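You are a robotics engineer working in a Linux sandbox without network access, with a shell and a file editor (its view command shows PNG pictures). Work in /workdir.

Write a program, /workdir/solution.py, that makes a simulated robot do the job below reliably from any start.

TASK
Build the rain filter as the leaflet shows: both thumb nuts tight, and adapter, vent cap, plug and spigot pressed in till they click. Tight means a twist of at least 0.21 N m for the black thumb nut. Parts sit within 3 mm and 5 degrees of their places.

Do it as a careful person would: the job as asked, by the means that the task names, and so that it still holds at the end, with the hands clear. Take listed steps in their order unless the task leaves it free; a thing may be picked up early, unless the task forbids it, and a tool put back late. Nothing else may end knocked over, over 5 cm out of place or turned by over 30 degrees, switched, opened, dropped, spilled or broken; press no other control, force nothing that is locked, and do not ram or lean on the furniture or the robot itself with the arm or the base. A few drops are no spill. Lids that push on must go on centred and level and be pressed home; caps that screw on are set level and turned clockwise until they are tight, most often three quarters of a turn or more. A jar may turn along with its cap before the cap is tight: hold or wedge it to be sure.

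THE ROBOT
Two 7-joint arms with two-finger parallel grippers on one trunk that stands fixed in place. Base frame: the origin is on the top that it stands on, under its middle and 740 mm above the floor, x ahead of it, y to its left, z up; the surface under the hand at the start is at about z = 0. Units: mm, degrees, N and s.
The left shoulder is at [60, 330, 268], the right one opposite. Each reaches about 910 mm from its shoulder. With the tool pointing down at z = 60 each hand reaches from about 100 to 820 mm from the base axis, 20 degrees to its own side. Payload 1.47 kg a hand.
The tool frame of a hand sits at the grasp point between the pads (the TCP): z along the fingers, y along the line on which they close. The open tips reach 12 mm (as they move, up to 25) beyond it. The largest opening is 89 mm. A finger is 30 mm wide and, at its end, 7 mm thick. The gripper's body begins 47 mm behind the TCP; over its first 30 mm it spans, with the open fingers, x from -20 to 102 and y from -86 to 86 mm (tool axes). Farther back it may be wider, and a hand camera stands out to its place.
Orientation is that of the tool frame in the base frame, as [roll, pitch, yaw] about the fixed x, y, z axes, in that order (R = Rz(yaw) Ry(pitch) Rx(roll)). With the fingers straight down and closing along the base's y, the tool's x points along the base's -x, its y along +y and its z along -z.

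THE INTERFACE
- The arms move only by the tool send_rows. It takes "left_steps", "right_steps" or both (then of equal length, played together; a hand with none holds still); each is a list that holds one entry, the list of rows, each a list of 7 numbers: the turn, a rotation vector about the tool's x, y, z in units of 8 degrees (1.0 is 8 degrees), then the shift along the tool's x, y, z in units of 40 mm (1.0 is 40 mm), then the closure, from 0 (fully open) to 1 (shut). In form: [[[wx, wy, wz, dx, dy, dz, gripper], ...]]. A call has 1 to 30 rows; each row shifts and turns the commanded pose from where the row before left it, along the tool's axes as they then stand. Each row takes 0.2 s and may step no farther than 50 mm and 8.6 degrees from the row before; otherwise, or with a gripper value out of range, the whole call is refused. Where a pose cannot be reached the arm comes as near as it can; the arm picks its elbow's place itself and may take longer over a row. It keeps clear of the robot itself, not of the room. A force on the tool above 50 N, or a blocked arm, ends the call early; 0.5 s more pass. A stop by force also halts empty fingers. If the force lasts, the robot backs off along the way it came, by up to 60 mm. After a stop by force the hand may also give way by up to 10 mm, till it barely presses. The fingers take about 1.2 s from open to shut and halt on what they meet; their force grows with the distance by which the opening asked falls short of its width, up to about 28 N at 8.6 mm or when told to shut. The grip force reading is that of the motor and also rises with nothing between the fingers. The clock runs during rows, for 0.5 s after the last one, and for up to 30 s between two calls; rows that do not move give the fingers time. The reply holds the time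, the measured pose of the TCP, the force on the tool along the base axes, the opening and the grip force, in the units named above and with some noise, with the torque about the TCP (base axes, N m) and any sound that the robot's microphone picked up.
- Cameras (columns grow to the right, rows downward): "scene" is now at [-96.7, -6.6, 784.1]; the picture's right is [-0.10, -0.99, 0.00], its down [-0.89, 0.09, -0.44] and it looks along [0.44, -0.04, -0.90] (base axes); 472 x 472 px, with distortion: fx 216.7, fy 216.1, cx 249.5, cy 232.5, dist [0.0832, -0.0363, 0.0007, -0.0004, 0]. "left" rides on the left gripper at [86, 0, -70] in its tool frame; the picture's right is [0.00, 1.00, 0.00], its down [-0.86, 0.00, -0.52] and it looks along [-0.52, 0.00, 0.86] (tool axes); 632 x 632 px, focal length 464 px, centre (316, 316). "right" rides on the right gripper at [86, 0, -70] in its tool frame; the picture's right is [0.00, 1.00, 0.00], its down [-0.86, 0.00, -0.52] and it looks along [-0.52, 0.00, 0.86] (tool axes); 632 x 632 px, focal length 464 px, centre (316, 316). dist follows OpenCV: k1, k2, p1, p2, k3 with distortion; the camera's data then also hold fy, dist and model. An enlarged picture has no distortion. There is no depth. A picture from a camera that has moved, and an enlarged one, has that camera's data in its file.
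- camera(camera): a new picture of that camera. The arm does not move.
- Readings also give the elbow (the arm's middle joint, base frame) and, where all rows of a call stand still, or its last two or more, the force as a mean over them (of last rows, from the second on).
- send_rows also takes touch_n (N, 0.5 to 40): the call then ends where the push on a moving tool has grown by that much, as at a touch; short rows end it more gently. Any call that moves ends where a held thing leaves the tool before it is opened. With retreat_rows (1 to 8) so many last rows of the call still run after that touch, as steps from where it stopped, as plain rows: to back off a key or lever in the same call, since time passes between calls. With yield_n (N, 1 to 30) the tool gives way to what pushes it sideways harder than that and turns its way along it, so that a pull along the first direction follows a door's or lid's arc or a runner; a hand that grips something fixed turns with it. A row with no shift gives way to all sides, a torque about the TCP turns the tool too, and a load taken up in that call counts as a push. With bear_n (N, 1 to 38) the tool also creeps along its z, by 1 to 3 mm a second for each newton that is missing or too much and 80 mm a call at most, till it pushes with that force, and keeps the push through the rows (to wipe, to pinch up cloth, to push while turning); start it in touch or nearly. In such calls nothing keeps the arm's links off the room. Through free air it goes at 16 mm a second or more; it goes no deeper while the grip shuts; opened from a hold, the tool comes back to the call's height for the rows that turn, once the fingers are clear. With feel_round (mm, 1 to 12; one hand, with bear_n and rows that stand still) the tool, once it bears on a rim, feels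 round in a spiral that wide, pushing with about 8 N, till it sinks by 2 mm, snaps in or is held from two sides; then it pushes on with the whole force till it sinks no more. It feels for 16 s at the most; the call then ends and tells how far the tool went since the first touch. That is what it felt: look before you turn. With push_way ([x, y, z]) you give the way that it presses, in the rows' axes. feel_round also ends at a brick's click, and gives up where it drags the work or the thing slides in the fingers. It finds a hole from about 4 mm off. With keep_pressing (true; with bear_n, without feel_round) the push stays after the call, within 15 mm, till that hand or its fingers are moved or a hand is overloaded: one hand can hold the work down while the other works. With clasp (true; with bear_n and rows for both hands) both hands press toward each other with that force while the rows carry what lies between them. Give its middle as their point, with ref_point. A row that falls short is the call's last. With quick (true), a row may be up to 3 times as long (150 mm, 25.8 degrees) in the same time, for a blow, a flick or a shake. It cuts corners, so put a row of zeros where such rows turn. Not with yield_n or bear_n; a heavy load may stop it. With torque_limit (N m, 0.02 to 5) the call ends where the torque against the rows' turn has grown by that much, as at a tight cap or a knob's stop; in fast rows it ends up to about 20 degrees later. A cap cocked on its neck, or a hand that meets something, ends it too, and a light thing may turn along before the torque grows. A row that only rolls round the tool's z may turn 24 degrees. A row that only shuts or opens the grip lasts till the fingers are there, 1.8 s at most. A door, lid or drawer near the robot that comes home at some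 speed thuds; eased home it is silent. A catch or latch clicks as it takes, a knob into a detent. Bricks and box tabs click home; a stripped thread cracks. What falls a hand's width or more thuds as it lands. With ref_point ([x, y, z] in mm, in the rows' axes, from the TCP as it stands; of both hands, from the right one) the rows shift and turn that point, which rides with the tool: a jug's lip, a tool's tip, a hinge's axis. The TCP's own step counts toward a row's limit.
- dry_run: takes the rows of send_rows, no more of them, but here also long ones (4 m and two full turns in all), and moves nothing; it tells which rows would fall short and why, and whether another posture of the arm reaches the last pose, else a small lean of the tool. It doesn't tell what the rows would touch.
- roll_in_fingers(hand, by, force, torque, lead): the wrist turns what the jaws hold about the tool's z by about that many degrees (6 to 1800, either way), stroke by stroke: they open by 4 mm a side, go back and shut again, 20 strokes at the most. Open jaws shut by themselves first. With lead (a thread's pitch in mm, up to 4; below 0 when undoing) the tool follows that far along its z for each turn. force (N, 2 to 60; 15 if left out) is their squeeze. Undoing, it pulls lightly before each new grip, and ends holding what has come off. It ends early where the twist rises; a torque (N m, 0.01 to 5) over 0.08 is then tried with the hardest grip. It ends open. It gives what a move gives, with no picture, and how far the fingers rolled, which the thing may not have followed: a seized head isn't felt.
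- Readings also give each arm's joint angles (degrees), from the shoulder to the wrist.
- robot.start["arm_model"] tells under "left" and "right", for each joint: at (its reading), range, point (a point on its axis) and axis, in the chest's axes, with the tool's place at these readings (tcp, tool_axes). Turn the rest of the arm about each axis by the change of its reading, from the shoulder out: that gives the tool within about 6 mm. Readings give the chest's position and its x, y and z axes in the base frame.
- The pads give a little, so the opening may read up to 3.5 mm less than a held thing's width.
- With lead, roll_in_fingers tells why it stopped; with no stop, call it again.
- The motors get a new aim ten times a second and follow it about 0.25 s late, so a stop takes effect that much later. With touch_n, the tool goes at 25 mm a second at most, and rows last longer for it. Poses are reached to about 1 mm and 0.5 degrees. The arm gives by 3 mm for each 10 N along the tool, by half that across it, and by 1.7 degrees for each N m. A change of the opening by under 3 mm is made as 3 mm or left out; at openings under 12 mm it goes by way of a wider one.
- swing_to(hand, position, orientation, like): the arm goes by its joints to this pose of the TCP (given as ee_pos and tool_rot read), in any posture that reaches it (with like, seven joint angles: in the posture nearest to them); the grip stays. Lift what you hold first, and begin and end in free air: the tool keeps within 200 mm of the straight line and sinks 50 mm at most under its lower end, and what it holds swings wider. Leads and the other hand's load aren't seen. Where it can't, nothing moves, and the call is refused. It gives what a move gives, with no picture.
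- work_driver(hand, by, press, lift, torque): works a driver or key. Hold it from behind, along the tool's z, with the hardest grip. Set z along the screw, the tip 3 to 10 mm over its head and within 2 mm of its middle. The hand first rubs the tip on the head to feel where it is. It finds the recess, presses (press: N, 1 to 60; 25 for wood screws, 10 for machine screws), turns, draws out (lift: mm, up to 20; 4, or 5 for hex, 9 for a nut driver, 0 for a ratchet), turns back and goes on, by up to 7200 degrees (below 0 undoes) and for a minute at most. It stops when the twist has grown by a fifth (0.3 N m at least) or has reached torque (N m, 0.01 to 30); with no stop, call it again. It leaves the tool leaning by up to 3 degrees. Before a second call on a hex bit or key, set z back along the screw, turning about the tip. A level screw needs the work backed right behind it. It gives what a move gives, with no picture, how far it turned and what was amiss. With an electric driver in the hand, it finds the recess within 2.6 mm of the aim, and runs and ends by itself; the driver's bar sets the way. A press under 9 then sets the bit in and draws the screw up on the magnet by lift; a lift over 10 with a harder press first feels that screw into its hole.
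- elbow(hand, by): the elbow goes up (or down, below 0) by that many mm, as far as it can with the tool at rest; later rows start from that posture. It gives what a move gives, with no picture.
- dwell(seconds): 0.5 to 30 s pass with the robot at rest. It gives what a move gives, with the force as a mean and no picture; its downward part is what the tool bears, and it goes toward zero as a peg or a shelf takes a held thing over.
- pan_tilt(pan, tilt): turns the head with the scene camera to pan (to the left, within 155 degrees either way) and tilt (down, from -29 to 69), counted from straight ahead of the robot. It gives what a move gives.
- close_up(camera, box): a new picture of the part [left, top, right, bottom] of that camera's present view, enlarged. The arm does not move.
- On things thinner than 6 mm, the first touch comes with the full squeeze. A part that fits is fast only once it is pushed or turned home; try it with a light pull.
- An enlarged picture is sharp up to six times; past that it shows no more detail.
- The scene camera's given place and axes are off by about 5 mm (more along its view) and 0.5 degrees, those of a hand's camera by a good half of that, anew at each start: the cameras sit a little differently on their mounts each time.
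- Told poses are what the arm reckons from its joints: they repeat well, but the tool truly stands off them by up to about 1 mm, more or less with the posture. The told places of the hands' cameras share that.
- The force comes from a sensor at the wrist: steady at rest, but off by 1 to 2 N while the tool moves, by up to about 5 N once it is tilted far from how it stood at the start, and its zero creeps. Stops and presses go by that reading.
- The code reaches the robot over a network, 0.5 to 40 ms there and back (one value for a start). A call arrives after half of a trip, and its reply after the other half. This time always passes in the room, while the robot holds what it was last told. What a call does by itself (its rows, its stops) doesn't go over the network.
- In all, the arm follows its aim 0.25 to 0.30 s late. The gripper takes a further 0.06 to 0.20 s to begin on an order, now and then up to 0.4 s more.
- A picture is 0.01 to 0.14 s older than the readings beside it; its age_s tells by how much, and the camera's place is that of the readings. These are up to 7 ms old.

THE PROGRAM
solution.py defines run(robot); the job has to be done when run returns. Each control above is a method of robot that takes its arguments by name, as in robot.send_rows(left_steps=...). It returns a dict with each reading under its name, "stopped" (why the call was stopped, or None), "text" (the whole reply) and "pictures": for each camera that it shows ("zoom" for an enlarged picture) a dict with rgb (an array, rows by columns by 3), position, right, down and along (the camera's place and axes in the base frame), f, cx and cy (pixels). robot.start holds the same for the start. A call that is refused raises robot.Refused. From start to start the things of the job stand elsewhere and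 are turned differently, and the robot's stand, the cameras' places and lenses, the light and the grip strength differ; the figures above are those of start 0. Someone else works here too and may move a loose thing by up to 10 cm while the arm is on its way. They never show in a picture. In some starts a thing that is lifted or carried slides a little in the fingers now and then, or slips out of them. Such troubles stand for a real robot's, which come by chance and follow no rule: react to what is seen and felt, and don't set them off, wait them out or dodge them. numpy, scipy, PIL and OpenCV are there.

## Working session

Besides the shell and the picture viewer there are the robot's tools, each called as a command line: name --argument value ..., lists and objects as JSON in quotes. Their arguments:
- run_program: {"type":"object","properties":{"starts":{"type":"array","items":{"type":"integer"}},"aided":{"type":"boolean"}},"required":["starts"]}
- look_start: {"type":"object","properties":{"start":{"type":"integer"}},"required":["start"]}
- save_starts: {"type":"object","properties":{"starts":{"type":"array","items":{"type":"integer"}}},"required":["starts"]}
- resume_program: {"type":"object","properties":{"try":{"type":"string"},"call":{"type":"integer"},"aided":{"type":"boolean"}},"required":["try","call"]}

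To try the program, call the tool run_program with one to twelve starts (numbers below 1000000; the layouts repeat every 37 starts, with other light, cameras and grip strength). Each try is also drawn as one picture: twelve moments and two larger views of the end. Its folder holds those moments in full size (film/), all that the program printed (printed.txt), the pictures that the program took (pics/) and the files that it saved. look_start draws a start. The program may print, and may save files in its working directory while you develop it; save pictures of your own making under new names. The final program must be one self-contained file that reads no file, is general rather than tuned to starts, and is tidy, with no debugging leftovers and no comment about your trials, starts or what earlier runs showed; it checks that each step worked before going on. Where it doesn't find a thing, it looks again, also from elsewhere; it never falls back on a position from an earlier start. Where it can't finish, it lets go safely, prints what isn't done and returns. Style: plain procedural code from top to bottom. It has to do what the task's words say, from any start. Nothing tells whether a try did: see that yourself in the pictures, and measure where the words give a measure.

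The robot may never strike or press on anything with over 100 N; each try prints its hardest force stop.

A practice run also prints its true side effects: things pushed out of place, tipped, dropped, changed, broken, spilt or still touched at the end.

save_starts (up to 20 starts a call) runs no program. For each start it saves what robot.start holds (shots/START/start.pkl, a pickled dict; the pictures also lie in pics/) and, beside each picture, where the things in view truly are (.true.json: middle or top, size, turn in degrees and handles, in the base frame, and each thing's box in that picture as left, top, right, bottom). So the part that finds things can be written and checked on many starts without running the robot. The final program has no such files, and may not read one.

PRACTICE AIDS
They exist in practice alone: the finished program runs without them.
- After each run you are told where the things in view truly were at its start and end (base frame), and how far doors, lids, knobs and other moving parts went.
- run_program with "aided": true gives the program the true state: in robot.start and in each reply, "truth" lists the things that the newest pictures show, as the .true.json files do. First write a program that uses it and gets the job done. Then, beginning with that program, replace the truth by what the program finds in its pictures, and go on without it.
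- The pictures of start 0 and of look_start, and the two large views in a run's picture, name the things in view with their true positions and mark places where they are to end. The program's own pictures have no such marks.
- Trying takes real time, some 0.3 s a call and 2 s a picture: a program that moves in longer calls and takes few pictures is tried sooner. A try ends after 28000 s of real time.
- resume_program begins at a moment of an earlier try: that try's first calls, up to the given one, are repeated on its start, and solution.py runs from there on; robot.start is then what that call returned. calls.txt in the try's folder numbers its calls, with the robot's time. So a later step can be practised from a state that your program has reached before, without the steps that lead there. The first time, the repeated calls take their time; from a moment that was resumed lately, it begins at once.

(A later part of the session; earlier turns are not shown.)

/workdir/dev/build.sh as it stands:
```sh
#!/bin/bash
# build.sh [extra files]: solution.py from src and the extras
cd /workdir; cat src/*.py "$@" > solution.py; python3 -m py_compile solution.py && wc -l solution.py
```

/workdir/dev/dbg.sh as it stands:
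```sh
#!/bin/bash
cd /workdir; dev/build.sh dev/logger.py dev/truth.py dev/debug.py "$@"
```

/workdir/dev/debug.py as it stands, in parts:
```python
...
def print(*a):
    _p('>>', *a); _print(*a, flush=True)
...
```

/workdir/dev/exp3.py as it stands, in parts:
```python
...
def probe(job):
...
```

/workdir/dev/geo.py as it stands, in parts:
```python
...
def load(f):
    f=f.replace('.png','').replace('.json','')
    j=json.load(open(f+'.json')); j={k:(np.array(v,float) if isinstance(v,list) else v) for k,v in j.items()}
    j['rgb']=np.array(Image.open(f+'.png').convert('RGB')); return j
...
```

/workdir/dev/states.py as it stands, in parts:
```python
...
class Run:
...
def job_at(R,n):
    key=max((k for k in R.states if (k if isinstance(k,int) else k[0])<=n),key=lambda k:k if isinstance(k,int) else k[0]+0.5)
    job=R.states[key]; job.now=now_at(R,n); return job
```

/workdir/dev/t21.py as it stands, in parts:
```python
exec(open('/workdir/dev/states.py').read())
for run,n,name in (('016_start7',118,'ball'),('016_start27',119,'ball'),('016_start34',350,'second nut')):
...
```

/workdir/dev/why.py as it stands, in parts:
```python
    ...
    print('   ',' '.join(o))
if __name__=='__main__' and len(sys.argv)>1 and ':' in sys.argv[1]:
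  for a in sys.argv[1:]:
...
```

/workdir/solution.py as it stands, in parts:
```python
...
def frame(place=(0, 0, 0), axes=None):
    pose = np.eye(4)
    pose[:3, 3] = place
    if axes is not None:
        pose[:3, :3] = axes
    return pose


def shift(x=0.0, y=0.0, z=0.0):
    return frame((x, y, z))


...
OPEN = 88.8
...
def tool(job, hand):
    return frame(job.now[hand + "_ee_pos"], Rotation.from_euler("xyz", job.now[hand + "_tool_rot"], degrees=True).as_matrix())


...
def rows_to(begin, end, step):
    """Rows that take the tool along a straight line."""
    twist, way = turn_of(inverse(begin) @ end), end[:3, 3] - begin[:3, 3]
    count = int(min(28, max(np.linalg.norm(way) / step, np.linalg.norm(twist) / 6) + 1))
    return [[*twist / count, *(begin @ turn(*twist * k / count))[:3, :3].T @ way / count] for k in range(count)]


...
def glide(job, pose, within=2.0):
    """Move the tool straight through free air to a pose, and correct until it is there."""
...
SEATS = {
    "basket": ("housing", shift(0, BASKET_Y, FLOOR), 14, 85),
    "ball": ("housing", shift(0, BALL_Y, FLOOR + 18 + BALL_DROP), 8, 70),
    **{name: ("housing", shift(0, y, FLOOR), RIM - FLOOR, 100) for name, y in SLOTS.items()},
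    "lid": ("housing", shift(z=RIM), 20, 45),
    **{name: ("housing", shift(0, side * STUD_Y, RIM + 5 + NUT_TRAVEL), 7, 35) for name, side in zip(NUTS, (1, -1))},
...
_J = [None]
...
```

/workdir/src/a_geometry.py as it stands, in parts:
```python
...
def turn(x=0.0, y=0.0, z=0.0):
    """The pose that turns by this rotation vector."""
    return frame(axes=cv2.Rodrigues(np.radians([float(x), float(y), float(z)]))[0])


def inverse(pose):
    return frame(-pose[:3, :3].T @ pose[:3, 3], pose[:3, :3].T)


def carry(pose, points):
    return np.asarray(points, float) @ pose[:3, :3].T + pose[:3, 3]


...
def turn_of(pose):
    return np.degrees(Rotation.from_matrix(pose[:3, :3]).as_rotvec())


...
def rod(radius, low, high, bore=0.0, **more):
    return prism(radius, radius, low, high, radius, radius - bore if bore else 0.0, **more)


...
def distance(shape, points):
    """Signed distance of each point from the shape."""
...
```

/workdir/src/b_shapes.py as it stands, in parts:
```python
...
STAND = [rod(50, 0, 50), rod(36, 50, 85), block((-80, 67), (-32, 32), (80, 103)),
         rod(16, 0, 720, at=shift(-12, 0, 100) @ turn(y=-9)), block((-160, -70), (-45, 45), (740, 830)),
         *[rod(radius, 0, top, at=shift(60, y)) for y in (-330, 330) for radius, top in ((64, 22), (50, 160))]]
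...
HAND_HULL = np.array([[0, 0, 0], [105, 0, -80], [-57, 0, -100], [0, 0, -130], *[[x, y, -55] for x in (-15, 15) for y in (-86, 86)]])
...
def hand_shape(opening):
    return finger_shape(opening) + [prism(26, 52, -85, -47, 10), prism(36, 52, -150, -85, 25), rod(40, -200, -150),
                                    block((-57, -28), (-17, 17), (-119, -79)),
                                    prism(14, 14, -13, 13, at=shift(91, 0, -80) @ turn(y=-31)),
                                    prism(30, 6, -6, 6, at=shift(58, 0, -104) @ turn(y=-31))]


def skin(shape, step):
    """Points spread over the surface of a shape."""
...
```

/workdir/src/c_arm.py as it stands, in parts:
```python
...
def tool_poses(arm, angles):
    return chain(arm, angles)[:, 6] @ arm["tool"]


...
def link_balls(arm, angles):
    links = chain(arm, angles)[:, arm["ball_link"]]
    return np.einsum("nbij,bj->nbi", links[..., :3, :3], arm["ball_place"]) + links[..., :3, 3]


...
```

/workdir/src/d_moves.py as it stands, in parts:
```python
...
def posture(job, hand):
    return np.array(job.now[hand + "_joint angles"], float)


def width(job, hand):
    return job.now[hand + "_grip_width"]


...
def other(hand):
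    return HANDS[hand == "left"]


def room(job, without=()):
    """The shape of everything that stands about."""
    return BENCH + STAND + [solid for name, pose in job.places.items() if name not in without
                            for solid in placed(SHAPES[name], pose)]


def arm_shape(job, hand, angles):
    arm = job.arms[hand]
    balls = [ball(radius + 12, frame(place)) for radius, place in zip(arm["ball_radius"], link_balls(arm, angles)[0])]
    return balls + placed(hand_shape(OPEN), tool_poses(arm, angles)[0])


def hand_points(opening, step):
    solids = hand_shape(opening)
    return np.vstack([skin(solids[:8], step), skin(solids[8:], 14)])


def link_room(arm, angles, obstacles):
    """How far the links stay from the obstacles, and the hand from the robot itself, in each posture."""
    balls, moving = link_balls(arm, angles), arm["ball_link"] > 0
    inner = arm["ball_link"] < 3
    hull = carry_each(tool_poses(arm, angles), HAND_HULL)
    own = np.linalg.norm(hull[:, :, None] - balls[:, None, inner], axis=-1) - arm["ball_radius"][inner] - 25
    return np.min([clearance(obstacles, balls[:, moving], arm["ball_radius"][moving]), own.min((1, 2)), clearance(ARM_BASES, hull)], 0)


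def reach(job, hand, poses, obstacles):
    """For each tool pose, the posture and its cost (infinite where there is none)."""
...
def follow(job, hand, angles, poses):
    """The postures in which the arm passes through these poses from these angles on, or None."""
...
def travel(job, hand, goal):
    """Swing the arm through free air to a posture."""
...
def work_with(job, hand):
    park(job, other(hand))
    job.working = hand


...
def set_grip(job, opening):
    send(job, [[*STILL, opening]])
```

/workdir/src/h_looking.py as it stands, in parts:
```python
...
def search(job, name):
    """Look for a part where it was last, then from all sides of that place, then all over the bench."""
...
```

```bash
cd /workdir; cat > dev/mkresume.py <<'E'
# mkresume.py RUN PART [extra.py]: build a solution.py that goes on from the mount of PART (or from call N) in RUN
exec(open('/workdir/dev/states.py').read())
import base64, subprocess, zlib
run,part=sys.argv[1:3]; R=Run(run)
if part.isdigit(): n=int(part); job=job_at(R,n); part=[p for p in SEATS if p not in job.seated][0] if len(sys.argv)<5 else sys.argv[4]
else: n=[k[0] for k in R.states if not isinstance(k,int) and k[1]==part][0]; job=R.states[(n,part)]
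blob=base64.b64encode(zlib.compress(pickle.dumps(vars(job)))).decode()
open('/workdir/dev/_resume.py','w').write(f'''
import base64 as _b64, zlib as _zlib
def _go(job):
    finish(job, list(SEATS)[list(SEATS).index({part!r}):])
def _run(robot):
    job = new_job_like(robot, _pickle.loads(_zlib.decompress(_b64.b64decode({blob!r}))))
    _J[0] = job; robot.n = {n}
    _go(job)
def new_job_like(robot, d):
    job = SimpleNamespace(**d); job.robot = robot
    if 'left_ee_pos' in robot.start: job.now = robot.start
    return job
''')
subprocess.run(['/workdir/dev/dbg.sh','dev/_resume.py']+[a for a in sys.argv[3:4] if a!='-'])
print('resume',run,'at call',n)
E
cat > dev/x1.py <<'E'
def _go(job):
    h = job.working
    pose = frame([152.3, -276.1, 53.4], Rotation.from_euler('xyz', [-135.1, 0.2, -179.9], degrees=True).as_matrix())
    for p in (pose, shift(-20) @ pose, shift(-20, -20, -10) @ pose, shift(20) @ pose, shift(-60) @ pose):
        rows = rows_to(tool(job, h), p, 5)
        steps = [[*(np.array(r[:6], float) / (8, 8, 8, 40, 40, 40)).tolist(), 1 - job.openings[h] / OPEN] for r in rows]
        print(p[:3, 3], len(rows), job.robot.dry_run(**{h + '_steps': [steps]})['text'])
    glide(job, pose); print(job.now['text'])
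E
OMP_NUM_THREADS=1 python3 dev/mkresume.py 016_start25 582 dev/x1.py; sed -n 578,586p runs/016_start25/calls.txt | cut -c1-200
```

```text
1738 solution.py
resume 016_start25 at call 582
578 855.5 s send_rows
579 858.6 s swing_to
580 860.2 s swing_to
581 863.0 s swing_to
582 865.0 s swing_to
583 867.6 s swing_to
584 869.6 s swing_to
585 871.3 s swing_to
586 873.6 s swing_to
```

resume_program --try "016_start25" --call 582 --aided true

```text
start 25: the program crashed; ended at 868 s after 9 calls; force stops 0; side effects: filter plug is still touched; picture: runs/017_start25/film.png
truly, at the start (base frame, mm): weir plate middle [365.0, -100.0, 44.0], turned -90.0 degrees; coarse screen middle [365.0, -142.0, 44.0], turned -90.0 degrees; fine screen middle [365.0, -58.0, 44.0], turned -90.0 degrees; leaf basket middle [184.0, -79.0, 36.0], turned -78.0 degrees; float ball middle [339.0, -734.0, 18.0], turned -149.0 degrees; filter lid middle [390.0, -360.0, 64.0], turned -90.0 degrees; black thumb nut middle [116.0, -637.0, 8.0], turned -87.0 degrees; black thumb nut middle [464.0, -734.0, 8.0], turned -115.0 degrees; downspout adapter middle [151.0, -186.0, 22.0], turned -53.0 degrees; vent cap middle [383.0, -514.0, 10.0], turned 53.0 degrees; drain plug middle [304.0, -628.0, 21.0], turned -71.0 degrees; hose spigot middle [240.0, -640.0, 21.0], turned -88.0 degrees; folded crew t-shirt middle [359.0, 188.0, 29.0], turned -89.0 degrees; folded crew t-shirt middle [366.0, 191.0, 9.0], turned -91.0 degrees; filter leaflet middle [562.0, -353.0, 133.0], turned -92.0 degrees; brass thumb nut middle [250.0, -985.0, 113.0], turned -90.0 degrees
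truly, at the end (base frame, mm): weir plate middle [261.0, -340.0, 56.0], turned -90.0 degrees; coarse screen middle [261.0, -370.0, 56.0], turned -90.0 degrees; fine screen middle [260.0, -400.0, 56.0], turned -90.0 degrees; leaf basket middle [261.0, -288.0, 56.0], turned -65.0 degrees; filter lid middle [261.0, -360.0, 109.0], turned -90.0 degrees; downspout adapter middle [260.0, -288.0, 124.0], turned -90.0 degrees; vent cap middle [261.0, -442.0, 110.0], turned 47.0 degrees; drain plug middle [167.0, -281.0, 49.0], turned -90.0 degrees; hose spigot middle [240.0, -640.0, 21.0], turned -88.0 degrees; filter leaflet middle [562.0, -353.0, 133.0], turned -92.0 degrees
[ 152.3 -276.1   53.4] 9 right hand would fall short: row 8, 9 (row 8: the arm would meet the robot's body; short by 4.0 mm and 0.0 degrees; no clear posture reaches the last pose from here; it does with the tool turned by [11.0, -8.0, 8.0] degrees about the base axes)
[ 132.3 -276.1   53.4] 9 right hand would fall short: row 4, 5, 6, 7, 8, 9 (row 4: the arm would meet the robot's body; short by 4.0 mm and 0.0 degrees; no clear posture reaches the last pose from here)
[ 132.3 -296.1   43.4] 13 right hand would fall short: row 4, 5, 6, 7, 8, 9, 10, 11, 12, 13 (row 4: the arm would meet the robot's body; short by 3.0 mm and 0.0 degrees; no clear posture reaches the last pose from here)
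[ 172.3 -276.1   53.4] 9 every row is in reach
[  92.3 -276.1   53.4] 15 right hand would fall short: row 4, 5, 6, 7, 8, 9, 10, 11, 12, 13, 14, 15 (row 4: the arm would meet the robot's body; short by 5.0 mm and 0.0 degrees; no clear posture reaches the last pose from here)
Traceback (most recent call last):
  File "solution.py", line 1716, in run
    try: _run(Logged(robot))
         ~~~~^^^^^^^^^^^^^^^
  File "solution.py", line 1726, in _run
    _go(job)
    ~~~^^^^^
  File "solution.py", line 1738, in _go
    glide(job, pose); print(job.now['text'])
    ~~~~~^^^^^^^^^^^
  File "solution.py", line 600, in glide
    raise Trouble("the hand fell short")
<run_path>.Trouble: the hand fell short

Traceback (most recent call last):
  File "solution.py", line 1716, in run
    try: _run(Logged(robot))
         ~~~~^^^^^^^^^^^^^^^
  File "solution.py", line 1726, in _run
    _go(job)
    ~~~^^^^^
  File "solution.py", line 1738, in _go
    glide(job, pose); print(job.now['text'])
    ~~~~~^^^^^^^^^^^
  File "solution.py", line 600, in glide
    raise Trouble("the hand fell short")
<run_path>.Trouble: the hand fell short
```

```bash
cd /workdir; cat > dev/t22.py <<'E'
exec(open('/workdir/dev/states.py').read())
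def report(job,h,ang,opening=26):
    arm=job.arms[h]; T=tool_poses(arm,ang)[0]; P=carry(T,hand_points(opening,6))
    B=link_balls(arm,ang)[0]; L=arm['ball_link']; Rr=arm['ball_radius']
    o=job.arms[other(h)]; OB=link_balls(o,posture(job,other(h)))[0]; OL=o['ball_link']; OR=o['ball_radius']
    out={}
    out['hand-stand']=distance(STAND,P).min()
    d=np.linalg.norm(P[:,None]-B,axis=2)-Rr
    for l in (0,1,2): out[f'hand-own{l}']=d[:,L==l].min()
    out['hand-other']=(np.linalg.norm(P[:,None]-OB,axis=2)-OR).min()
    d=np.linalg.norm(B[:,None]-B,axis=2)-Rr-Rr[:,None]
    out['45-01']=d[L>=4][:,L<=1].min(); out['5-2']=d[L>=5][:,L==2].min()
    out['links-stand']=(distance(STAND,B[L>1])-Rr[L>1]).min()
    out['links-other']=(np.linalg.norm(B[:,None]-OB,axis=2)-OR-Rr[:,None]).min()
    return out
if __name__=='__main__':
  ref=[];ok=[]
  for run in sorted(os.path.basename(p) for p in glob.glob('/workdir/runs/016_*')):
    R=Run(run); job=job_at(R,100); now=R.log[0][3]; seen=set()
    for k,name,a,r in R.log:
        if 'refused' in r and name=='swing_to':
            key=tuple(np.round(a['like'],-1))
            if key in seen: continue
            seen.add(key); job.now=now; o=report(job,a['hand'],np.array(a['like']),now[a['hand']+'_grip_width']); print(run,k,{x:round(float(v)) for x,v in o.items()})
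        elif 'left_ee_pos' in r and name!='camera':
            now=r
            if name=='swing_to':
                job.now=now; o=report(job,a['hand'],posture(job,a['hand']),now[a['hand']+'_grip_width']); ok.append(list(o.values()))
  ok=np.array(ok); print(len(ok))
  for i,x in enumerate(o): print(x,np.sort(ok[:,i])[:12].round())
E
OMP_NUM_THREADS=1 python3 dev/t22.py
```

```text
016_start0 329 {'hand-stand': 102, 'hand-own0': 27, 'hand-own1': -13, 'hand-own2': 154, 'hand-other': 454, '45-01': 101, '5-2': 221, 'links-stand': 164, 'links-other': 452}
016_start0 452 {'hand-stand': 126, 'hand-own0': 18, 'hand-own1': 65, 'hand-own2': 166, 'hand-other': 440, '45-01': 126, '5-2': 234, 'links-stand': 192, 'links-other': 391}
016_start16 593 {'hand-stand': 11, 'hand-own0': 40, 'hand-own1': 112, 'hand-own2': 271, 'hand-other': 635, '45-01': 109, '5-2': 232, 'links-stand': 100, 'links-other': 533}
016_start20 584 {'hand-stand': 13, 'hand-own0': 233, 'hand-own1': 258, 'hand-own2': 309, 'hand-other': 185, '45-01': 94, '5-2': 218, 'links-stand': 47, 'links-other': 242}
016_start25 583 {'hand-stand': 26, 'hand-own0': 44, 'hand-own1': 121, 'hand-own2': 272, 'hand-other': 399, '45-01': 73, '5-2': 203, 'links-stand': 93, 'links-other': 346}
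016_start25 624 {'hand-stand': 24, 'hand-own0': 50, 'hand-own1': 151, 'hand-own2': 278, 'hand-other': 372, '45-01': 95, '5-2': 219, 'links-stand': 44, 'links-other': 300}
016_start3 578 {'hand-stand': 59, 'hand-own0': 589, 'hand-own1': 485, 'hand-own2': 355, 'hand-other': 62, '45-01': 255, '5-2': 263, 'links-stand': 129, 'links-other': 42}
016_start33 559 {'hand-stand': 27, 'hand-own0': 44, 'hand-own1': 119, 'hand-own2': 271, 'hand-other': 397, '45-01': 74, '5-2': 203, 'links-stand': 94, 'links-other': 344}
016_start33 596 {'hand-stand': 25, 'hand-own0': 51, 'hand-own1': 150, 'hand-own2': 277, 'hand-other': 366, '45-01': 96, '5-2': 220, 'links-stand': 45, 'links-other': 295}
2393
hand-stand [ 4.  5.  5. 14. 31. 33. 34. 35. 35. 38. 38. 38.]
hand-own0 [31. 33. 34. 34. 37. 39. 40. 46. 49. 49. 49. 49.]
hand-own1 [20. 28. 30. 43. 46. 47. 50. 59. 73. 76. 82. 83.]
hand-own2 [175. 177. 178. 186. 187. 189. 189. 191. 191. 191. 191. 191.]
hand-other [29. 31. 35. 36. 37. 37. 38. 38. 38. 38. 38. 38.]
45-01 [54. 60. 63. 67. 67. 68. 68. 68. 68. 68. 68. 68.]
5-2 [198. 199. 199. 201. 203. 203. 203. 203. 203. 203. 203. 203.]
links-stand [25. 27. 30. 33. 40. 43. 44. 44. 45. 45. 47. 49.]
links-other [20. 21. 22. 23. 30. 31. 33. 35. 35. 37. 38. 39.]
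```

```bash
cd /workdir; cat > dev/x2.py <<'E'
import re
def _go(job):
    rng = np.random.default_rng(1); out = []
    work_with(job, 'right'); set_grip(job, 26)
    for centre, home, bearings in (((60, -330), (330, -330, 200), (-80, 80)), ((60, 330), (330, 130, 200), (-90, 0)), ((0, 0), (330, -50, 200), (-60, 30))):
        pose = frame(home) @ turn(z=180) @ turn(x=180) @ turn(z=180)
        ang, cost = reach(job, 'right', pose[None], room(job)); travel(job, 'right', ang[0])
        for k in range(220 if centre[1] < 0 else 110):
            b = np.radians(rng.uniform(*bearings)); out_dir = np.array([np.cos(b), np.sin(b), 0])
            A = frame(np.array([*centre, rng.uniform(30, 140 if k % 3 else 330)]) + out_dir * 270) @ turn(*rng.uniform(-45, 45, 2)) @ turn(z=rng.uniform(-180, 180)) @ turn(x=180)
            T = tool(job, 'right'); rel = inverse(T) @ A
            rows = [[*turn_of(rel), *rel[:3, 3]]] + [[0, 0, 0, *(A[:3, :3].T @ -out_dir * 7)]] * 29
            steps = [[*(np.array(r, float) / (8, 8, 8, 40, 40, 40)).tolist(), 1 - 26 / OPEN] for r in rows]
            try: text = job.robot.dry_run(right_steps=[steps])['text']
            except job.robot.Refused as e: text = str(e)
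            out.append((centre, T, posture(job, 'right'), posture(job, 'left'), A, out_dir, text))
    _pickle.dump((job.arms, out), open('probe.pkl', 'wb'))
E
OMP_NUM_THREADS=1 python3 dev/mkresume.py 016_start4 basket dev/x2.py
```

```text
1747 solution.py
resume 016_start4 at call 74
```

resume_program --try "016_start4" --call 74

```text
start 4: the program ran to its end; ended at 117 s after 451 calls; force stops 0; side effects: none; picture: runs/018_start4/film.png
truly, at the start (base frame, mm): weir plate middle [365.0, 300.0, 44.0], turned -90.0 degrees; coarse screen middle [365.0, 258.0, 44.0], turned -90.0 degrees; fine screen middle [365.0, 342.0, 44.0], turned -90.0 degrees; leaf basket middle [259.0, 266.0, 36.0], turned -168.0 degrees; float ball middle [186.0, -332.0, 18.0], turned -27.0 degrees; filter lid middle [390.0, 40.0, 64.0], turned -90.0 degrees; black thumb nut middle [133.0, -148.0, 8.0], turned -55.0 degrees; black thumb nut middle [196.0, -128.0, 8.0], turned 40.0 degrees; downspout adapter middle [36.0, 151.0, 22.0], turned 55.0 degrees; vent cap middle [449.0, -109.0, 10.0], turned 25.0 degrees; drain plug middle [267.0, -215.0, 21.0], turned -113.0 degrees; hose spigot middle [342.0, -216.0, 21.0], turned -75.0 degrees; filter leaflet middle [611.0, -28.0, 133.0], turned -90.0 degrees; folded crew t-shirt middle [358.0, 588.0, 29.0], turned -89.0 degrees
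truly, at the end (base frame, mm): weir plate middle [365.0, 300.0, 44.0], turned -90.0 degrees; coarse screen middle [365.0, 258.0, 44.0], turned -90.0 degrees; fine screen middle [365.0, 342.0, 44.0], turned -90.0 degrees; leaf basket middle [259.0, 266.0, 36.0], turned -168.0 degrees; float ball middle [186.0, -332.0, 18.0], turned -27.0 degrees; filter lid middle [390.0, 40.0, 64.0], turned -90.0 degrees; black thumb nut middle [133.0, -148.0, 8.0], turned -55.0 degrees; black thumb nut middle [196.0, -128.0, 8.0], turned 40.0 degrees; downspout adapter middle [36.0, 151.0, 22.0], turned 55.0 degrees; vent cap middle [449.0, -109.0, 10.0], turned 25.0 degrees; drain plug middle [267.0, -215.0, 21.0], turned -113.0 degrees; hose spigot middle [342.0, -216.0, 21.0], turned -75.0 degrees; filter leaflet middle [611.0, -28.0, 133.0], turned -90.0 degrees; cracked roller middle [245.0, -450.0, 20.0], turned -90.0 degrees
```

```bash
cd /workdir; ls runs/018_start4; cat > dev/t23.py <<'E'
exec(open('/workdir/dev/states.py').read())
import re, collections
arms,out=pickle.load(open('/workdir/runs/018_start4/probe.pkl','rb'))
print(collections.Counter(re.sub(r'[-\d.,]+ ?','',o[-1])[:90] for o in out).most_common(12))
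sol=hand_shape(26); names=['pad','padback','fing','link']*2+['body','body2','wrist','conn','cam','brk']
job=SimpleNamespace(arms=arms); rows=[]
for c,T,ang,oang,A,d,text in out:
    m=re.search(r"\(row (\d+): the arm would meet ([^;]*);",text)
    if not m or int(m[1])<3: continue
    k=int(m[1]); P=frame(-d*7*(k-1.5))@A
    rel=inverse(T)@A
    path=[frame(T[:3,3]+(A[:3,3]-T[:3,3])*s, (T@turn(*turn_of(rel)*s))[:3,:3]) for s in np.linspace(0,1,10)]+[frame(-d*7*(k-1.5)*s)@A for s in (0.3,0.6,1)]
    po=follow(job,'right',ang,path)
    if po is None: continue
    rows.append((c,P,po[-1],oang,m[2]))
pickle.dump((arms,rows),open('/workdir/dev/probe_rows.pkl','wb'))
print(len(rows),collections.Counter((r[0],r[4]) for r in rows))
for c,P,ang,oang,why in rows[::3]:
    ds=[distance(STAND,carry(P,skin([s],5))).min() for s in sol]
    arm=arms['right']; B=link_balls(arm,ang)[0]; L=arm['ball_link']; Rr=arm['ball_radius']; pts=carry(P,hand_points(26,6))
    dd=np.linalg.norm(pts[:,None]-B,axis=2)-Rr; OB=link_balls(arms['left'],oang)[0]; OR=arms['left']['ball_radius']
    print(c,why[:12],P[:3,3].round(),'stand',names[np.argmin(ds)],round(min(ds)),'own0',round(dd[:,L==0].min()),'own1',round(dd[:,L==1].min()),'oth',round((np.linalg.norm(pts[:,None]-OB,axis=2)-OR).min()),'lk-st',round((distance(STAND,B[L>1])-Rr[L>1]).min()),'lk-oth',round((np.linalg.norm(B[:,None]-OB,axis=2)-OR-Rr[:,None]).min()))
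E
OMP_NUM_THREADS=1 python3 dev/t23.py
```

```text
calls.txt
debug.txt
film
film.png
log.pkl
pics
printed.txt
probe.pkl
solution.py
states.pkl
[("right hand would fall short: row (row : the arm would meet the robot's body; short by mm a", 278), ('right hand would fall short: row (row : joint at its end (is at the shoulder); short by mm', 71), ('right hand would fall short: row (row : the arm would meet the other arm; short by mm and ', 47), ('every row is in reach', 36), ('right hand would fall short: row (row : the arm is stretched; short by mm and degrees; no ', 8)]
198 Counter({((60, -330), "the robot's body"): 96, ((60, 330), 'the other arm'): 34, ((0, 0), "the robot's body"): 34, ((60, 330), "the robot's body"): 33, ((0, 0), 'the other arm'): 1})
(60, -330) the robot's  [ 137. -327.  315.] stand pad 123 own0 13 own1 42 oth 441 lk-st 192 lk-oth 348
(60, -330) the robot's  [ 172. -325.   65.] stand pad 31 own0 44 own1 113 oth 575 lk-st 90 lk-oth 457
(60, -330) the robot's  [  80. -412.  232.] stand pad 50 own0 2 own1 87 oth 627 lk-st 170 lk-oth 477
(60, -330) the robot's  [ 150. -251.  209.] stand padback 56 own0 9 own1 25 oth 500 lk-st 139 lk-oth 471
(60, -330) the robot's  [ 172. -329.   32.] stand pad 17 own0 58 own1 140 oth 577 lk-st 122 lk-oth 449
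(60, -330) the robot's  [ 150. -262.   96.] stand pad 28 own0 48 own1 54 oth 452 lk-st 113 lk-oth 375
(60, -330) the robot's  [ 111. -414.  146.] stand pad 23 own0 14 own1 60 oth 593 lk-st 98 lk-oth 453
(60, -330) the robot's  [ 157. -400.  195.] stand pad 53 own0 18 own1 61 oth 596 lk-st 143 lk-oth 458
(60, -330) the robot's  [ 121. -252.  112.] stand pad 14 own0 27 own1 72 oth 402 lk-st 121 lk-oth 355
(60, -330) the robot's  [ 151. -336.  222.] stand pad 46 own0 13 own1 64 oth 531 lk-st 180 lk-oth 446
(60, -330) the robot's  [ 151. -396.   76.] stand link 20 own0 24 own1 117 oth 607 lk-st 88 lk-oth 456
(60, -330) the robot's  [ 110. -398.  305.] stand pad 114 own0 29 own1 47 oth 481 lk-st 138 lk-oth 369
(60, -330) the robot's  [ 102. -241.  129.] stand pad 16 own0 21 own1 30 oth 371 lk-st 79 lk-oth 313
(60, -330) the robot's  [ 191. -354.  209.] stand padback 66 own0 21 own1 61 oth 522 lk-st 120 lk-oth 475
(60, -330) the robot's  [ 150. -347.  291.] stand pad 108 own0 28 own1 44 oth 478 lk-st 146 lk-oth 452
(60, -330) the robot's  [ 143. -405.   41.] stand pad 23 own0 66 own1 167 oth 675 lk-st 129 lk-oth 456
(60, -330) the robot's  [ 118. -242.   78.] stand pad 24 own0 52 own1 63 oth 360 lk-st 27 lk-oth 312
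(60, -330) the robot's  [ 141. -252.   57.] stand pad 30 own0 52 own1 100 oth 463 lk-st 123 lk-oth 405
(60, -330) the robot's  [ 146. -391.  102.] stand pad 20 own0 37 own1 128 oth 650 lk-st 127 lk-oth 449
(60, -330) the robot's  [ 160. -363.   48.] stand pad 25 own0 44 own1 141 oth 522 lk-st 93 lk-oth 448
(60, -330) the robot's  [ 123. -406.  121.] stand pad 26 own0 19 own1 76 oth 662 lk-st 75 lk-oth 336
(60, -330) the robot's  [ 155. -403.  128.] stand body 15 own0 16 own1 61 oth 658 lk-st 74 lk-oth 351
(60, -330) the robot's  [ 159. -277.   49.] stand pad 21 own0 46 own1 141 oth 532 lk-st 104 lk-oth 470
(60, -330) the robot's  [ 132. -451.  232.] stand pad 86 own0 27 own1 73 oth 653 lk-st 101 lk-oth 406
(60, -330) the robot's  [ 163. -270.   67.] stand link 22 own0 31 own1 103 oth 536 lk-st 88 lk-oth 447
(60, -330) the robot's  [ 152. -382.  138.] stand pad 21 own0 26 own1 92 oth 565 lk-st 130 lk-oth 466
(60, -330) the robot's  [  84. -213.  296.] stand body 119 own0 15 own1 12 oth 428 lk-st 161 lk-oth 483
(60, -330) the robot's  [ 132. -407.   83.] stand body 26 own0 34 own1 110 oth 666 lk-st 79 lk-oth 399
(60, -330) the robot's  [ 157. -312.  133.] stand pad 21 own0 25 own1 54 oth 453 lk-st 125 lk-oth 384
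(60, -330) the robot's  [ 181. -366.  300.] stand pad 128 own0 18 own1 69 oth 425 lk-st 143 lk-oth 356
(60, -330) the robot's  [ 107. -269.  316.] stand pad 124 own0 17 own1 35 oth 429 lk-st 91 lk-oth 498
(60, -330) the robot's  [ 106. -259.  295.] stand pad 108 own0 21 own1 7 oth 407 lk-st 170 lk-oth 443
(60, 330) the robot's  [ 83. 241. 107.] stand pad 9 own0 396 own1 378 oth 16 lk-st 71 lk-oth 81
(60, 330) the other ar [176. 180. 278.] stand pad 148 own0 401 own1 385 oth 7 lk-st 112 lk-oth 62
(60, 330) the other ar [202. 147. 229.] stand cam 109 own0 420 own1 330 oth 24 lk-st 169 lk-oth -20
(60, 330) the robot's  [187. 180.  46.] stand cam 19 own0 456 own1 380 oth 35 lk-st 84 lk-oth 48
(60, 330) the robot's  [176. 250.  51.] stand link 27 own0 508 own1 446 oth 40 lk-st 56 lk-oth 23
(60, 330) the other ar [165. 140.  98.] stand conn 70 own0 396 own1 360 oth 55 lk-st 87 lk-oth 14
(60, 330) the other ar [ 88. 214. 196.] stand pad 44 own0 414 own1 388 oth 33 lk-st 140 lk-oth 71
(60, 330) the robot's  [183. 195.  40.] stand cam 14 own0 421 own1 391 oth 27 lk-st 79 lk-oth 77
(60, 330) the robot's  [ 86. 171.  69.] stand cam 12 own0 418 own1 393 oth 21 lk-st 68 lk-oth 63
(60, 330) the robot's  [147. 284. 130.] stand pad 18 own0 439 own1 398 oth 25 lk-st 113 lk-oth 86
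(60, 330) the robot's  [ 97. 224.  62.] stand body 14 own0 441 own1 407 oth 18 lk-st 43 lk-oth 32
(60, 330) the other ar [272. 256. 102.] stand body2 74 own0 497 own1 438 oth 53 lk-st 87 lk-oth 17
(60, 330) the other ar [190. 147.  94.] stand body2 61 own0 416 own1 379 oth 49 lk-st 73 lk-oth 9
(60, 330) the robot's  [112. 264. 135.] stand pad 11 own0 403 own1 380 oth 17 lk-st -6 lk-oth 62
(60, 330) the robot's  [277. 320.  42.] stand cam 32 own0 518 own1 450 oth 63 lk-st 67 lk-oth 50
(60, 330) the other ar [303. 261.  75.] stand wrist 77 own0 535 own1 458 oth 59 lk-st 75 lk-oth 3
(60, 330) the other ar [119. 260. 224.] stand pad 48 own0 415 own1 385 oth 11 lk-st 160 lk-oth 92
(60, 330) the other ar [200. 224. 139.] stand cam 16 own0 433 own1 395 oth 15 lk-st 102 lk-oth 45
(60, 330) the other ar [151. 132. 105.] stand cam 55 own0 391 own1 376 oth 58 lk-st 99 lk-oth 22
(60, 330) the robot's  [172. 327.  64.] stand pad 31 own0 540 own1 463 oth 49 lk-st 119 lk-oth 122
(60, 330) the robot's  [120. 227.  51.] stand link 15 own0 421 own1 387 oth 27 lk-st 51 lk-oth 53
(60, 330) the robot's  [ 79. 191.  58.] stand body2 8 own0 428 own1 412 oth 9 lk-st 22 lk-oth 21
(60, 330) the other ar [116. 186. 295.] stand pad 142 own0 402 own1 386 oth 7 lk-st 98 lk-oth 62
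(0, 0) the robot's  [ 74. -25.  90.] stand pad -7 own0 219 own1 215 oth 192 lk-st -8 lk-oth 164
(0, 0) the robot's  [84.  1. 44.] stand pad 2 own0 259 own1 283 oth 189 lk-st 74 lk-oth 181
(0, 0) the robot's  [ 78. -71.  41.] stand body2 -11 own0 204 own1 236 oth 199 lk-st 23 lk-oth 158
(0, 0) the robot's  [122. -34.  99.] stand wrist 11 own0 168 own1 143 oth 253 lk-st -13 lk-oth 256
(0, 0) the robot's  [ 140. -184.   93.] stand wrist 47 own0 76 own1 140 oth 320 lk-st -7 lk-oth 285
(0, 0) the robot's  [ 99. -78.  90.] stand pad 24 own0 76 own1 102 oth 334 lk-st 113 lk-oth 409
(0, 0) the robot's  [65. 26. 34.] stand body -9 own0 291 own1 314 oth 114 lk-st 53 lk-oth 77
(0, 0) the robot's  [77.  8. 55.] stand link -10 own0 167 own1 170 oth 258 lk-st 56 lk-oth 299
(0, 0) the robot's  [176. -50.  65.] stand cam 4 own0 217 own1 260 oth 186 lk-st -2 lk-oth 149
(0, 0) the robot's  [71. 30. 32.] stand body -11 own0 263 own1 264 oth 143 lk-st 45 lk-oth 201
(0, 0) the robot's  [90. 18. 75.] stand body -4 own0 270 own1 286 oth 156 lk-st -22 lk-oth 145
```

```bash
cd /workdir; cat > dev/t24.py <<'E'
exec(open('/workdir/dev/states.py').read())
arms,rows=pickle.load(open('/workdir/dev/probe_rows.pkl','rb'))
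arm=arms['right']; S=[]
for c,P,ang,oang,why in rows:
    B=link_balls(arm,ang)[0]; L=arm['ball_link']; Rr=arm['ball_radius']; OB=link_balls(arms['left'],oang)[0]; OR=arms['left']['ball_radius']
    if c==(0,0) or 'body' not in why or (distance(STAND,B[L>1])-Rr[L>1]).min()<45: continue
    S.append((c,P))
print(len(S))
base=lambda c:[rod(1,0,268,at=shift(*c))]
for nm,H in dict(old=HAND_HULL,
   new=np.array([[x,y,z] for x,ys,z in ((15,25,25),(-15,25,25),(15,62,-45),(-15,62,-45),(107,14,-75),(85,14,-62),(-57,17,-100),(30,50,-140),(-30,50,-140)) for y in (-ys,ys)]),
   open=np.array([[x,y,z] for x,ys,z in ((15,51,12),(-15,51,12),(15,0,25),(-15,0,25),(15,86,-60),(-15,86,-60),(107,14,-75),(85,14,-62),(-57,17,-100),(30,50,-140),(-30,50,-140)) for y in (-ys,ys)])).items():
    D=np.array([distance(base(c),carry(P,H))+1 for c,P in S]); m=D.min(1); print(nm,np.percentile(m,[0,10,50,90,97,100]))
    for j in sorted(set(D.argmin(1))): print('   ',H[j],np.sort(m[D.argmin(1)==j])[::-1][:14].round())
E
OMP_NUM_THREADS=1 python3 dev/t24.py
```

```text
118
old [ 39.1  50.6  78.6  98.5 105.5 132.8]
    [0 0 0] [106. 106. 106. 105. 101.  99.  99.  99.  98.  98.  98.  98.  97.  95.]
    [105   0 -80] [133. 105.  92.  91.  84.  79.  79.  78.  76.  76.  76.  74.  74.  74.]
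    [ -57    0 -100] [96. 91. 90. 83. 79. 76. 76. 71. 69.]
    [-15 -86 -55] [109.  93.  93.  89.  81.  78.  77.  70.  70.  59.  58.  55.  52.  52.]
    [-15  86 -55] [101.  93.  88.  85.  84.  83.  73.  73.  65.  64.  60.  58.  55.  47.]
    [ 15 -86 -55] [99. 87. 84. 80. 80. 79. 78. 70. 69. 62. 60. 56. 55. 48.]
    [ 15  86 -55] [97. 85. 82. 74. 70. 67. 54. 53. 53. 43. 42. 39.]
new [ 47.3  60.3  68.3  77.8  81.1 121.6]
    [ 15 -25  25] [80. 78. 76. 75. 75. 75. 72. 69. 69. 68. 68. 64. 62. 62.]
    [15 25 25] [76. 76. 75. 75. 74. 71. 66. 62. 61. 56. 47.]
    [-15 -25  25] [83. 80. 79. 79. 79. 72. 71. 71. 70. 70. 69. 69. 69. 69.]
    [-15  25  25] [79. 76. 76. 75. 73. 72. 71. 70. 70. 69. 68. 68. 68. 65.]
    [ 15 -62 -45] [79. 63. 63. 63.]
    [ 15  62 -45] [67. 67. 62. 60. 58.]
    [-15 -62 -45] [78. 77. 73. 70. 69. 68. 67. 64. 64. 64. 61.]
    [-15  62 -45] [72. 71. 68. 65. 64.]
    [107 -14 -75] [122.  88.  71.  68.  67.  66.  62.  56.]
    [107  14 -75] [78. 73. 65. 64. 63. 63. 59. 59. 59. 56.]
    [ -57  -17 -100] [82. 73. 71. 70.]
    [ -57   17 -100] [75. 75. 66. 64.]
open [ 39.1  47.7  63.3  75.7  81.1 121.6]
    [ 15 -51  12] [77. 76. 64. 64. 64. 63. 62. 62. 59. 58. 55. 55. 46. 40.]
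    [15 51 12] [69. 66. 66. 61. 60. 57. 54. 51. 50.]
    [-15 -51  12] [86. 77. 76. 74. 73. 70. 69. 68. 66. 63. 61. 59. 56. 54.]
    [-15  51  12] [76. 72. 71. 71. 70. 68. 66. 65. 65. 65. 63. 55. 52. 48.]
    [15  0 25] [78. 72. 71. 71.]
    [-15   0  25] [80. 77. 73. 73. 71. 71. 69. 68. 67. 67. 65. 62. 60.]
    [ 15 -86 -60] [50. 47. 45.]
    [ 15  86 -60] [55. 55. 44. 41. 39.]
    [-15 -86 -60] [60. 58. 54. 53. 52. 51. 50. 45. 39.]
    [-15  86 -60] [61. 57. 57. 49.]
    [107 -14 -75] [122.  88.  71.  68.  67.  66.  62.  56.]
    [107  14 -75] [78. 73. 65. 64. 63. 63. 59. 59. 59. 56.]
    [ -57  -17 -100] [82. 73. 71.]
    [ -57   17 -100] [75. 66. 64.]
```

```bash
cd /workdir; cat > dev/x1.py <<'E'
def _go(job):
    h = 'left'; job.working = h
    pose = frame([291.9, -330.7, 81.7], Rotation.from_euler('xyz', [-179.7, 10.1, 177.2], degrees=True).as_matrix())
    for p in (pose, shift(40) @ pose):
        rows = rows_to(tool(job, h), p, 5)
        steps = [[*(np.array(r[:6], float) / (8, 8, 8, 40, 40, 40)).tolist(), 1 - job.openings[h] / OPEN] for r in rows]
        print(p[:3, 3], len(rows), job.robot.dry_run(**{h + '_steps': [steps]})['text'])
    print(posture(job,'right'))
E
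OMP_NUM_THREADS=1 python3 dev/mkresume.py 016_start3 577 dev/x1.py; cut -c1-170 runs/016_start0/printed.txt | sed -n 78,103p; echo; cut -c1-170 runs/016_start1/printed.txt | awk '/MOUNT plug/{f=1} f' | head -40
```

```text
1738 solution.py
resume 016_start3 at call 577
[225 306s]   took w=6.0 at [367.5 241.6 117.7] err [ 1.5 -0.4  2.7] tilt 3/0
[229 311s]   !! check_hold: it has slid in the fingers
[229 311s]   !! put: it has slid in the fingers
fine screen: it has slid in the fingers
[231 313s]   hold [0.5 0.  0. ] at [ 259.1 -100.1  155.4] err [ 0.1 -0.1 -0.6] tilt 0/1
[231 313s]   housing 0.77 [258.9 -59.4  -0.2] -0.07
[234 315s]   hold [0.5 0.  0. ] at [259.7 -99.7 137.2] err [-0.3  0.3  0.2] tilt 0/1
[234 315s]   housing 0.78 [259.2 -59.5  -0.1] -0.07
[239 322s]   feel short -1.1 F [0.5 0.4 0.2] 
[240 327s]   feel short 4.0 F [0.2 1.7 4.4] 
[244 331s]   housing 0.76 [259.  -59.4  -0. ] -0.08
[244 331s]   seat [0.8 0.4 0.1] at [259.2 -99.5  55.9] err [-0.8  0.5 -0.1] tilt 0/0
[244 331s] == MOUNT lid
[244 331s]   plan lid left lean 0 span 12 open 34 cost 2.4 staged False 0.1s
[251 339s]   find lid n=1 0.64 0.2s at [390.1 -59.1  63.4] err [ 0.1  0.9 -0.6] tilt 0/0
[254 341s]   find lid n=2 0.68 0.7s at [390.  -59.   63.2] err [ 0.   1.  -0.8] tilt 0/0
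[255 344s]   feel short 0.0 F [0.4 0.1 0.3] 
[258 347s]   took w=12.0 at [390.4 -59.4 132.9] err [ 0.4  0.6 -0.1] tilt 0/0
[259 349s]   !! put: the left arm was stopped: stopped (left hand): the held thing left the tool; the commanded pose is now the measured one
lid: the left arm was stopped: stopped (left hand): the held thing left the tool; the commanded pose is now the measured one
[259 349s]   search lid
trying another view: the right arm was stopped: stopped (left hand): the held thing left the tool; the commanded pose is now the measured one
[268 359s]   find lid n=2 0.27 13.3s NONE
[272 378s]   find lid n=3 0.27 15.7s NONE
[276 397s]   find lid n=4 0.27 31.3s NONE
[316 474s]   find lid n=9 0.27 47.9s NONE

[537 790s] == MOUNT plug
[537 790s]   plan plug left lean 0 span 35 open 57 cost 16.8 staged True 3.1s
[545 803s]   find plug n=1 0.74 0.1s at [ 253.9 -336.3   21. ] err [-0.1 -1.3 -0. ] tilt 90/90
[548 806s]   find plug n=2 0.74 0.2s at [ 253.8 -336.5   21.1] err [-0.2 -1.5  0.1] tilt 90/90
[553 812s]   feel short 0.2 F [-0.9  0.7  0. ] 
[556 815s]   took w=34.7 at [ 253.4 -336.6   90.8] err [ 0.4 -1.6 -0.2] tilt 90/90
[557 817s]   !! put: the left arm was stopped: stopped (left hand): the held thing left the tool; the commanded pose is now the measured one
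plug: the left arm was stopped: stopped (left hand): the held thing left the tool; the commanded pose is now the measured one
[557 817s]   search plug
[565 826s]   find plug n=2 0.53 0.3s at [ 331.7 -113.1   12.9] err [-0.3 -0.1 -0.1] tilt 90/90
[565 826s]   !! plan_fetch: no hand can take it
plug: no hand can take it
[565 826s]   search plug
[573 835s]   find plug n=2 0.60 0.3s at [ 332.  -113.9   12.9] err [ 0.  -0.9 -0.1] tilt 90/90
[573 835s]   !! plan_fetch: no hand can take it
plug: no hand can take it
[573 835s]   search plug
[581 844s]   find plug n=2 0.51 0.3s at [ 331.8 -113.7   12.9] err [-0.2 -0.7 -0.1] tilt 90/90
[581 844s]   !! plan_fetch: no hand can take it
plug: no hand can take it
[581 844s]   search plug
[589 852s]   find plug n=2 0.51 0.4s at [ 331.7 -113.5   12.9] err [-0.3 -0.5 -0.1] tilt 90/90
[589 852s]   !! plan_fetch: no hand can take it
plug: no hand can take it
[589 852s]   search plug
[597 861s]   find plug n=2 0.54 0.4s at [ 331.8 -113.6   12.9] err [-0.2 -0.6 -0.1] tilt 90/90
[597 861s]   !! plan_fetch: no hand can take it
plug: no hand can take it
[597 861s]   search plug
[605 869s]   find plug n=2 0.49 0.4s at [ 332.4 -113.2   12.9] err [ 0.4 -0.2 -0.1] tilt 90/90
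[605 869s]   !! plan_fetch: no hand can take it
plug: no hand can take it
[605 869s]   search plug
[613 878s]   find plug n=2 0.51 0.3s at [ 331.9 -113.9   12.9] err [-0.1 -0.9 -0.1] tilt 90/90
[613 878s]   !! plan_fetch: no hand can take it
plug: no hand can take it
[613 878s]   search plug
[621 886s]   find plug n=2 0.53 0.3s at [ 331.9 -113.6   12.9] err [-0.1 -0.6 -0.1] tilt 90/90
[621 886s]   !! plan_fetch: no hand can take it
plug: no hand can take it
```

resume_program --try "016_start3" --call 577 --aided true

```text
start 3: the program ran to its end; ended at 848 s after 2 calls; force stops 0; side effects: filter plug is still touched; picture: runs/019_start3/film.png
truly, at the start (base frame, mm): weir plate middle [365.0, 200.0, 44.0], turned -90.0 degrees; coarse screen middle [365.0, 158.0, 44.0], turned -90.0 degrees; fine screen middle [365.0, 242.0, 44.0], turned -90.0 degrees; leaf basket middle [245.0, 186.0, 36.0], turned -49.0 degrees; float ball middle [403.0, -346.0, 26.0], turned 54.0 degrees; filter lid middle [390.0, -60.0, 64.0], turned -90.0 degrees; black thumb nut middle [485.0, -14.0, 8.0], turned -40.0 degrees; black thumb nut middle [31.0, -163.0, 8.0], turned -15.0 degrees; downspout adapter middle [13.0, 120.0, 22.0], turned 59.0 degrees; vent cap middle [207.0, -409.0, 14.0], turned -78.0 degrees; drain plug middle [311.0, -334.0, 21.0], turned -92.0 degrees; hose spigot middle [233.0, -364.0, 25.0], turned -90.0 degrees; filter leaflet middle [630.0, -22.0, 133.0], turned -92.0 degrees; folded crew t-shirt middle [359.0, 488.0, 29.0], turned -89.0 degrees
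truly, at the end (base frame, mm): weir plate middle [260.0, -40.0, 56.0], turned -90.0 degrees; coarse screen middle [259.0, -70.0, 56.0], turned -90.0 degrees; fine screen middle [259.0, -100.0, 56.0], turned -90.0 degrees; leaf basket middle [261.0, 13.0, 56.0], turned -66.0 degrees; filter lid middle [260.0, -60.0, 109.0], turned -90.0 degrees; black thumb nut middle [260.0, 78.0, 108.0], turned -72.0 degrees; black thumb nut middle [260.0, -198.0, 108.0], turned -10.0 degrees; downspout adapter middle [260.0, 12.0, 124.0], turned 90.0 degrees; vent cap middle [260.0, -142.0, 110.0], turned 44.0 degrees; drain plug middle [421.0, -240.0, 189.0], turned 82.0 degrees; hose spigot middle [233.0, -364.0, 25.0], turned -90.0 degrees; filter leaflet middle [630.0, -22.0, 133.0], turned -92.0 degrees; cracked roller middle [245.0, -550.0, 20.0], turned -90.0 degrees
[ 291.9 -330.7   81.7] 28 every row is in reach
[ 331.9 -330.7   81.7] 28 every row is in reach
[-144.8  -20.    -4.   109.9   -1.6   90.2    1.3]
```

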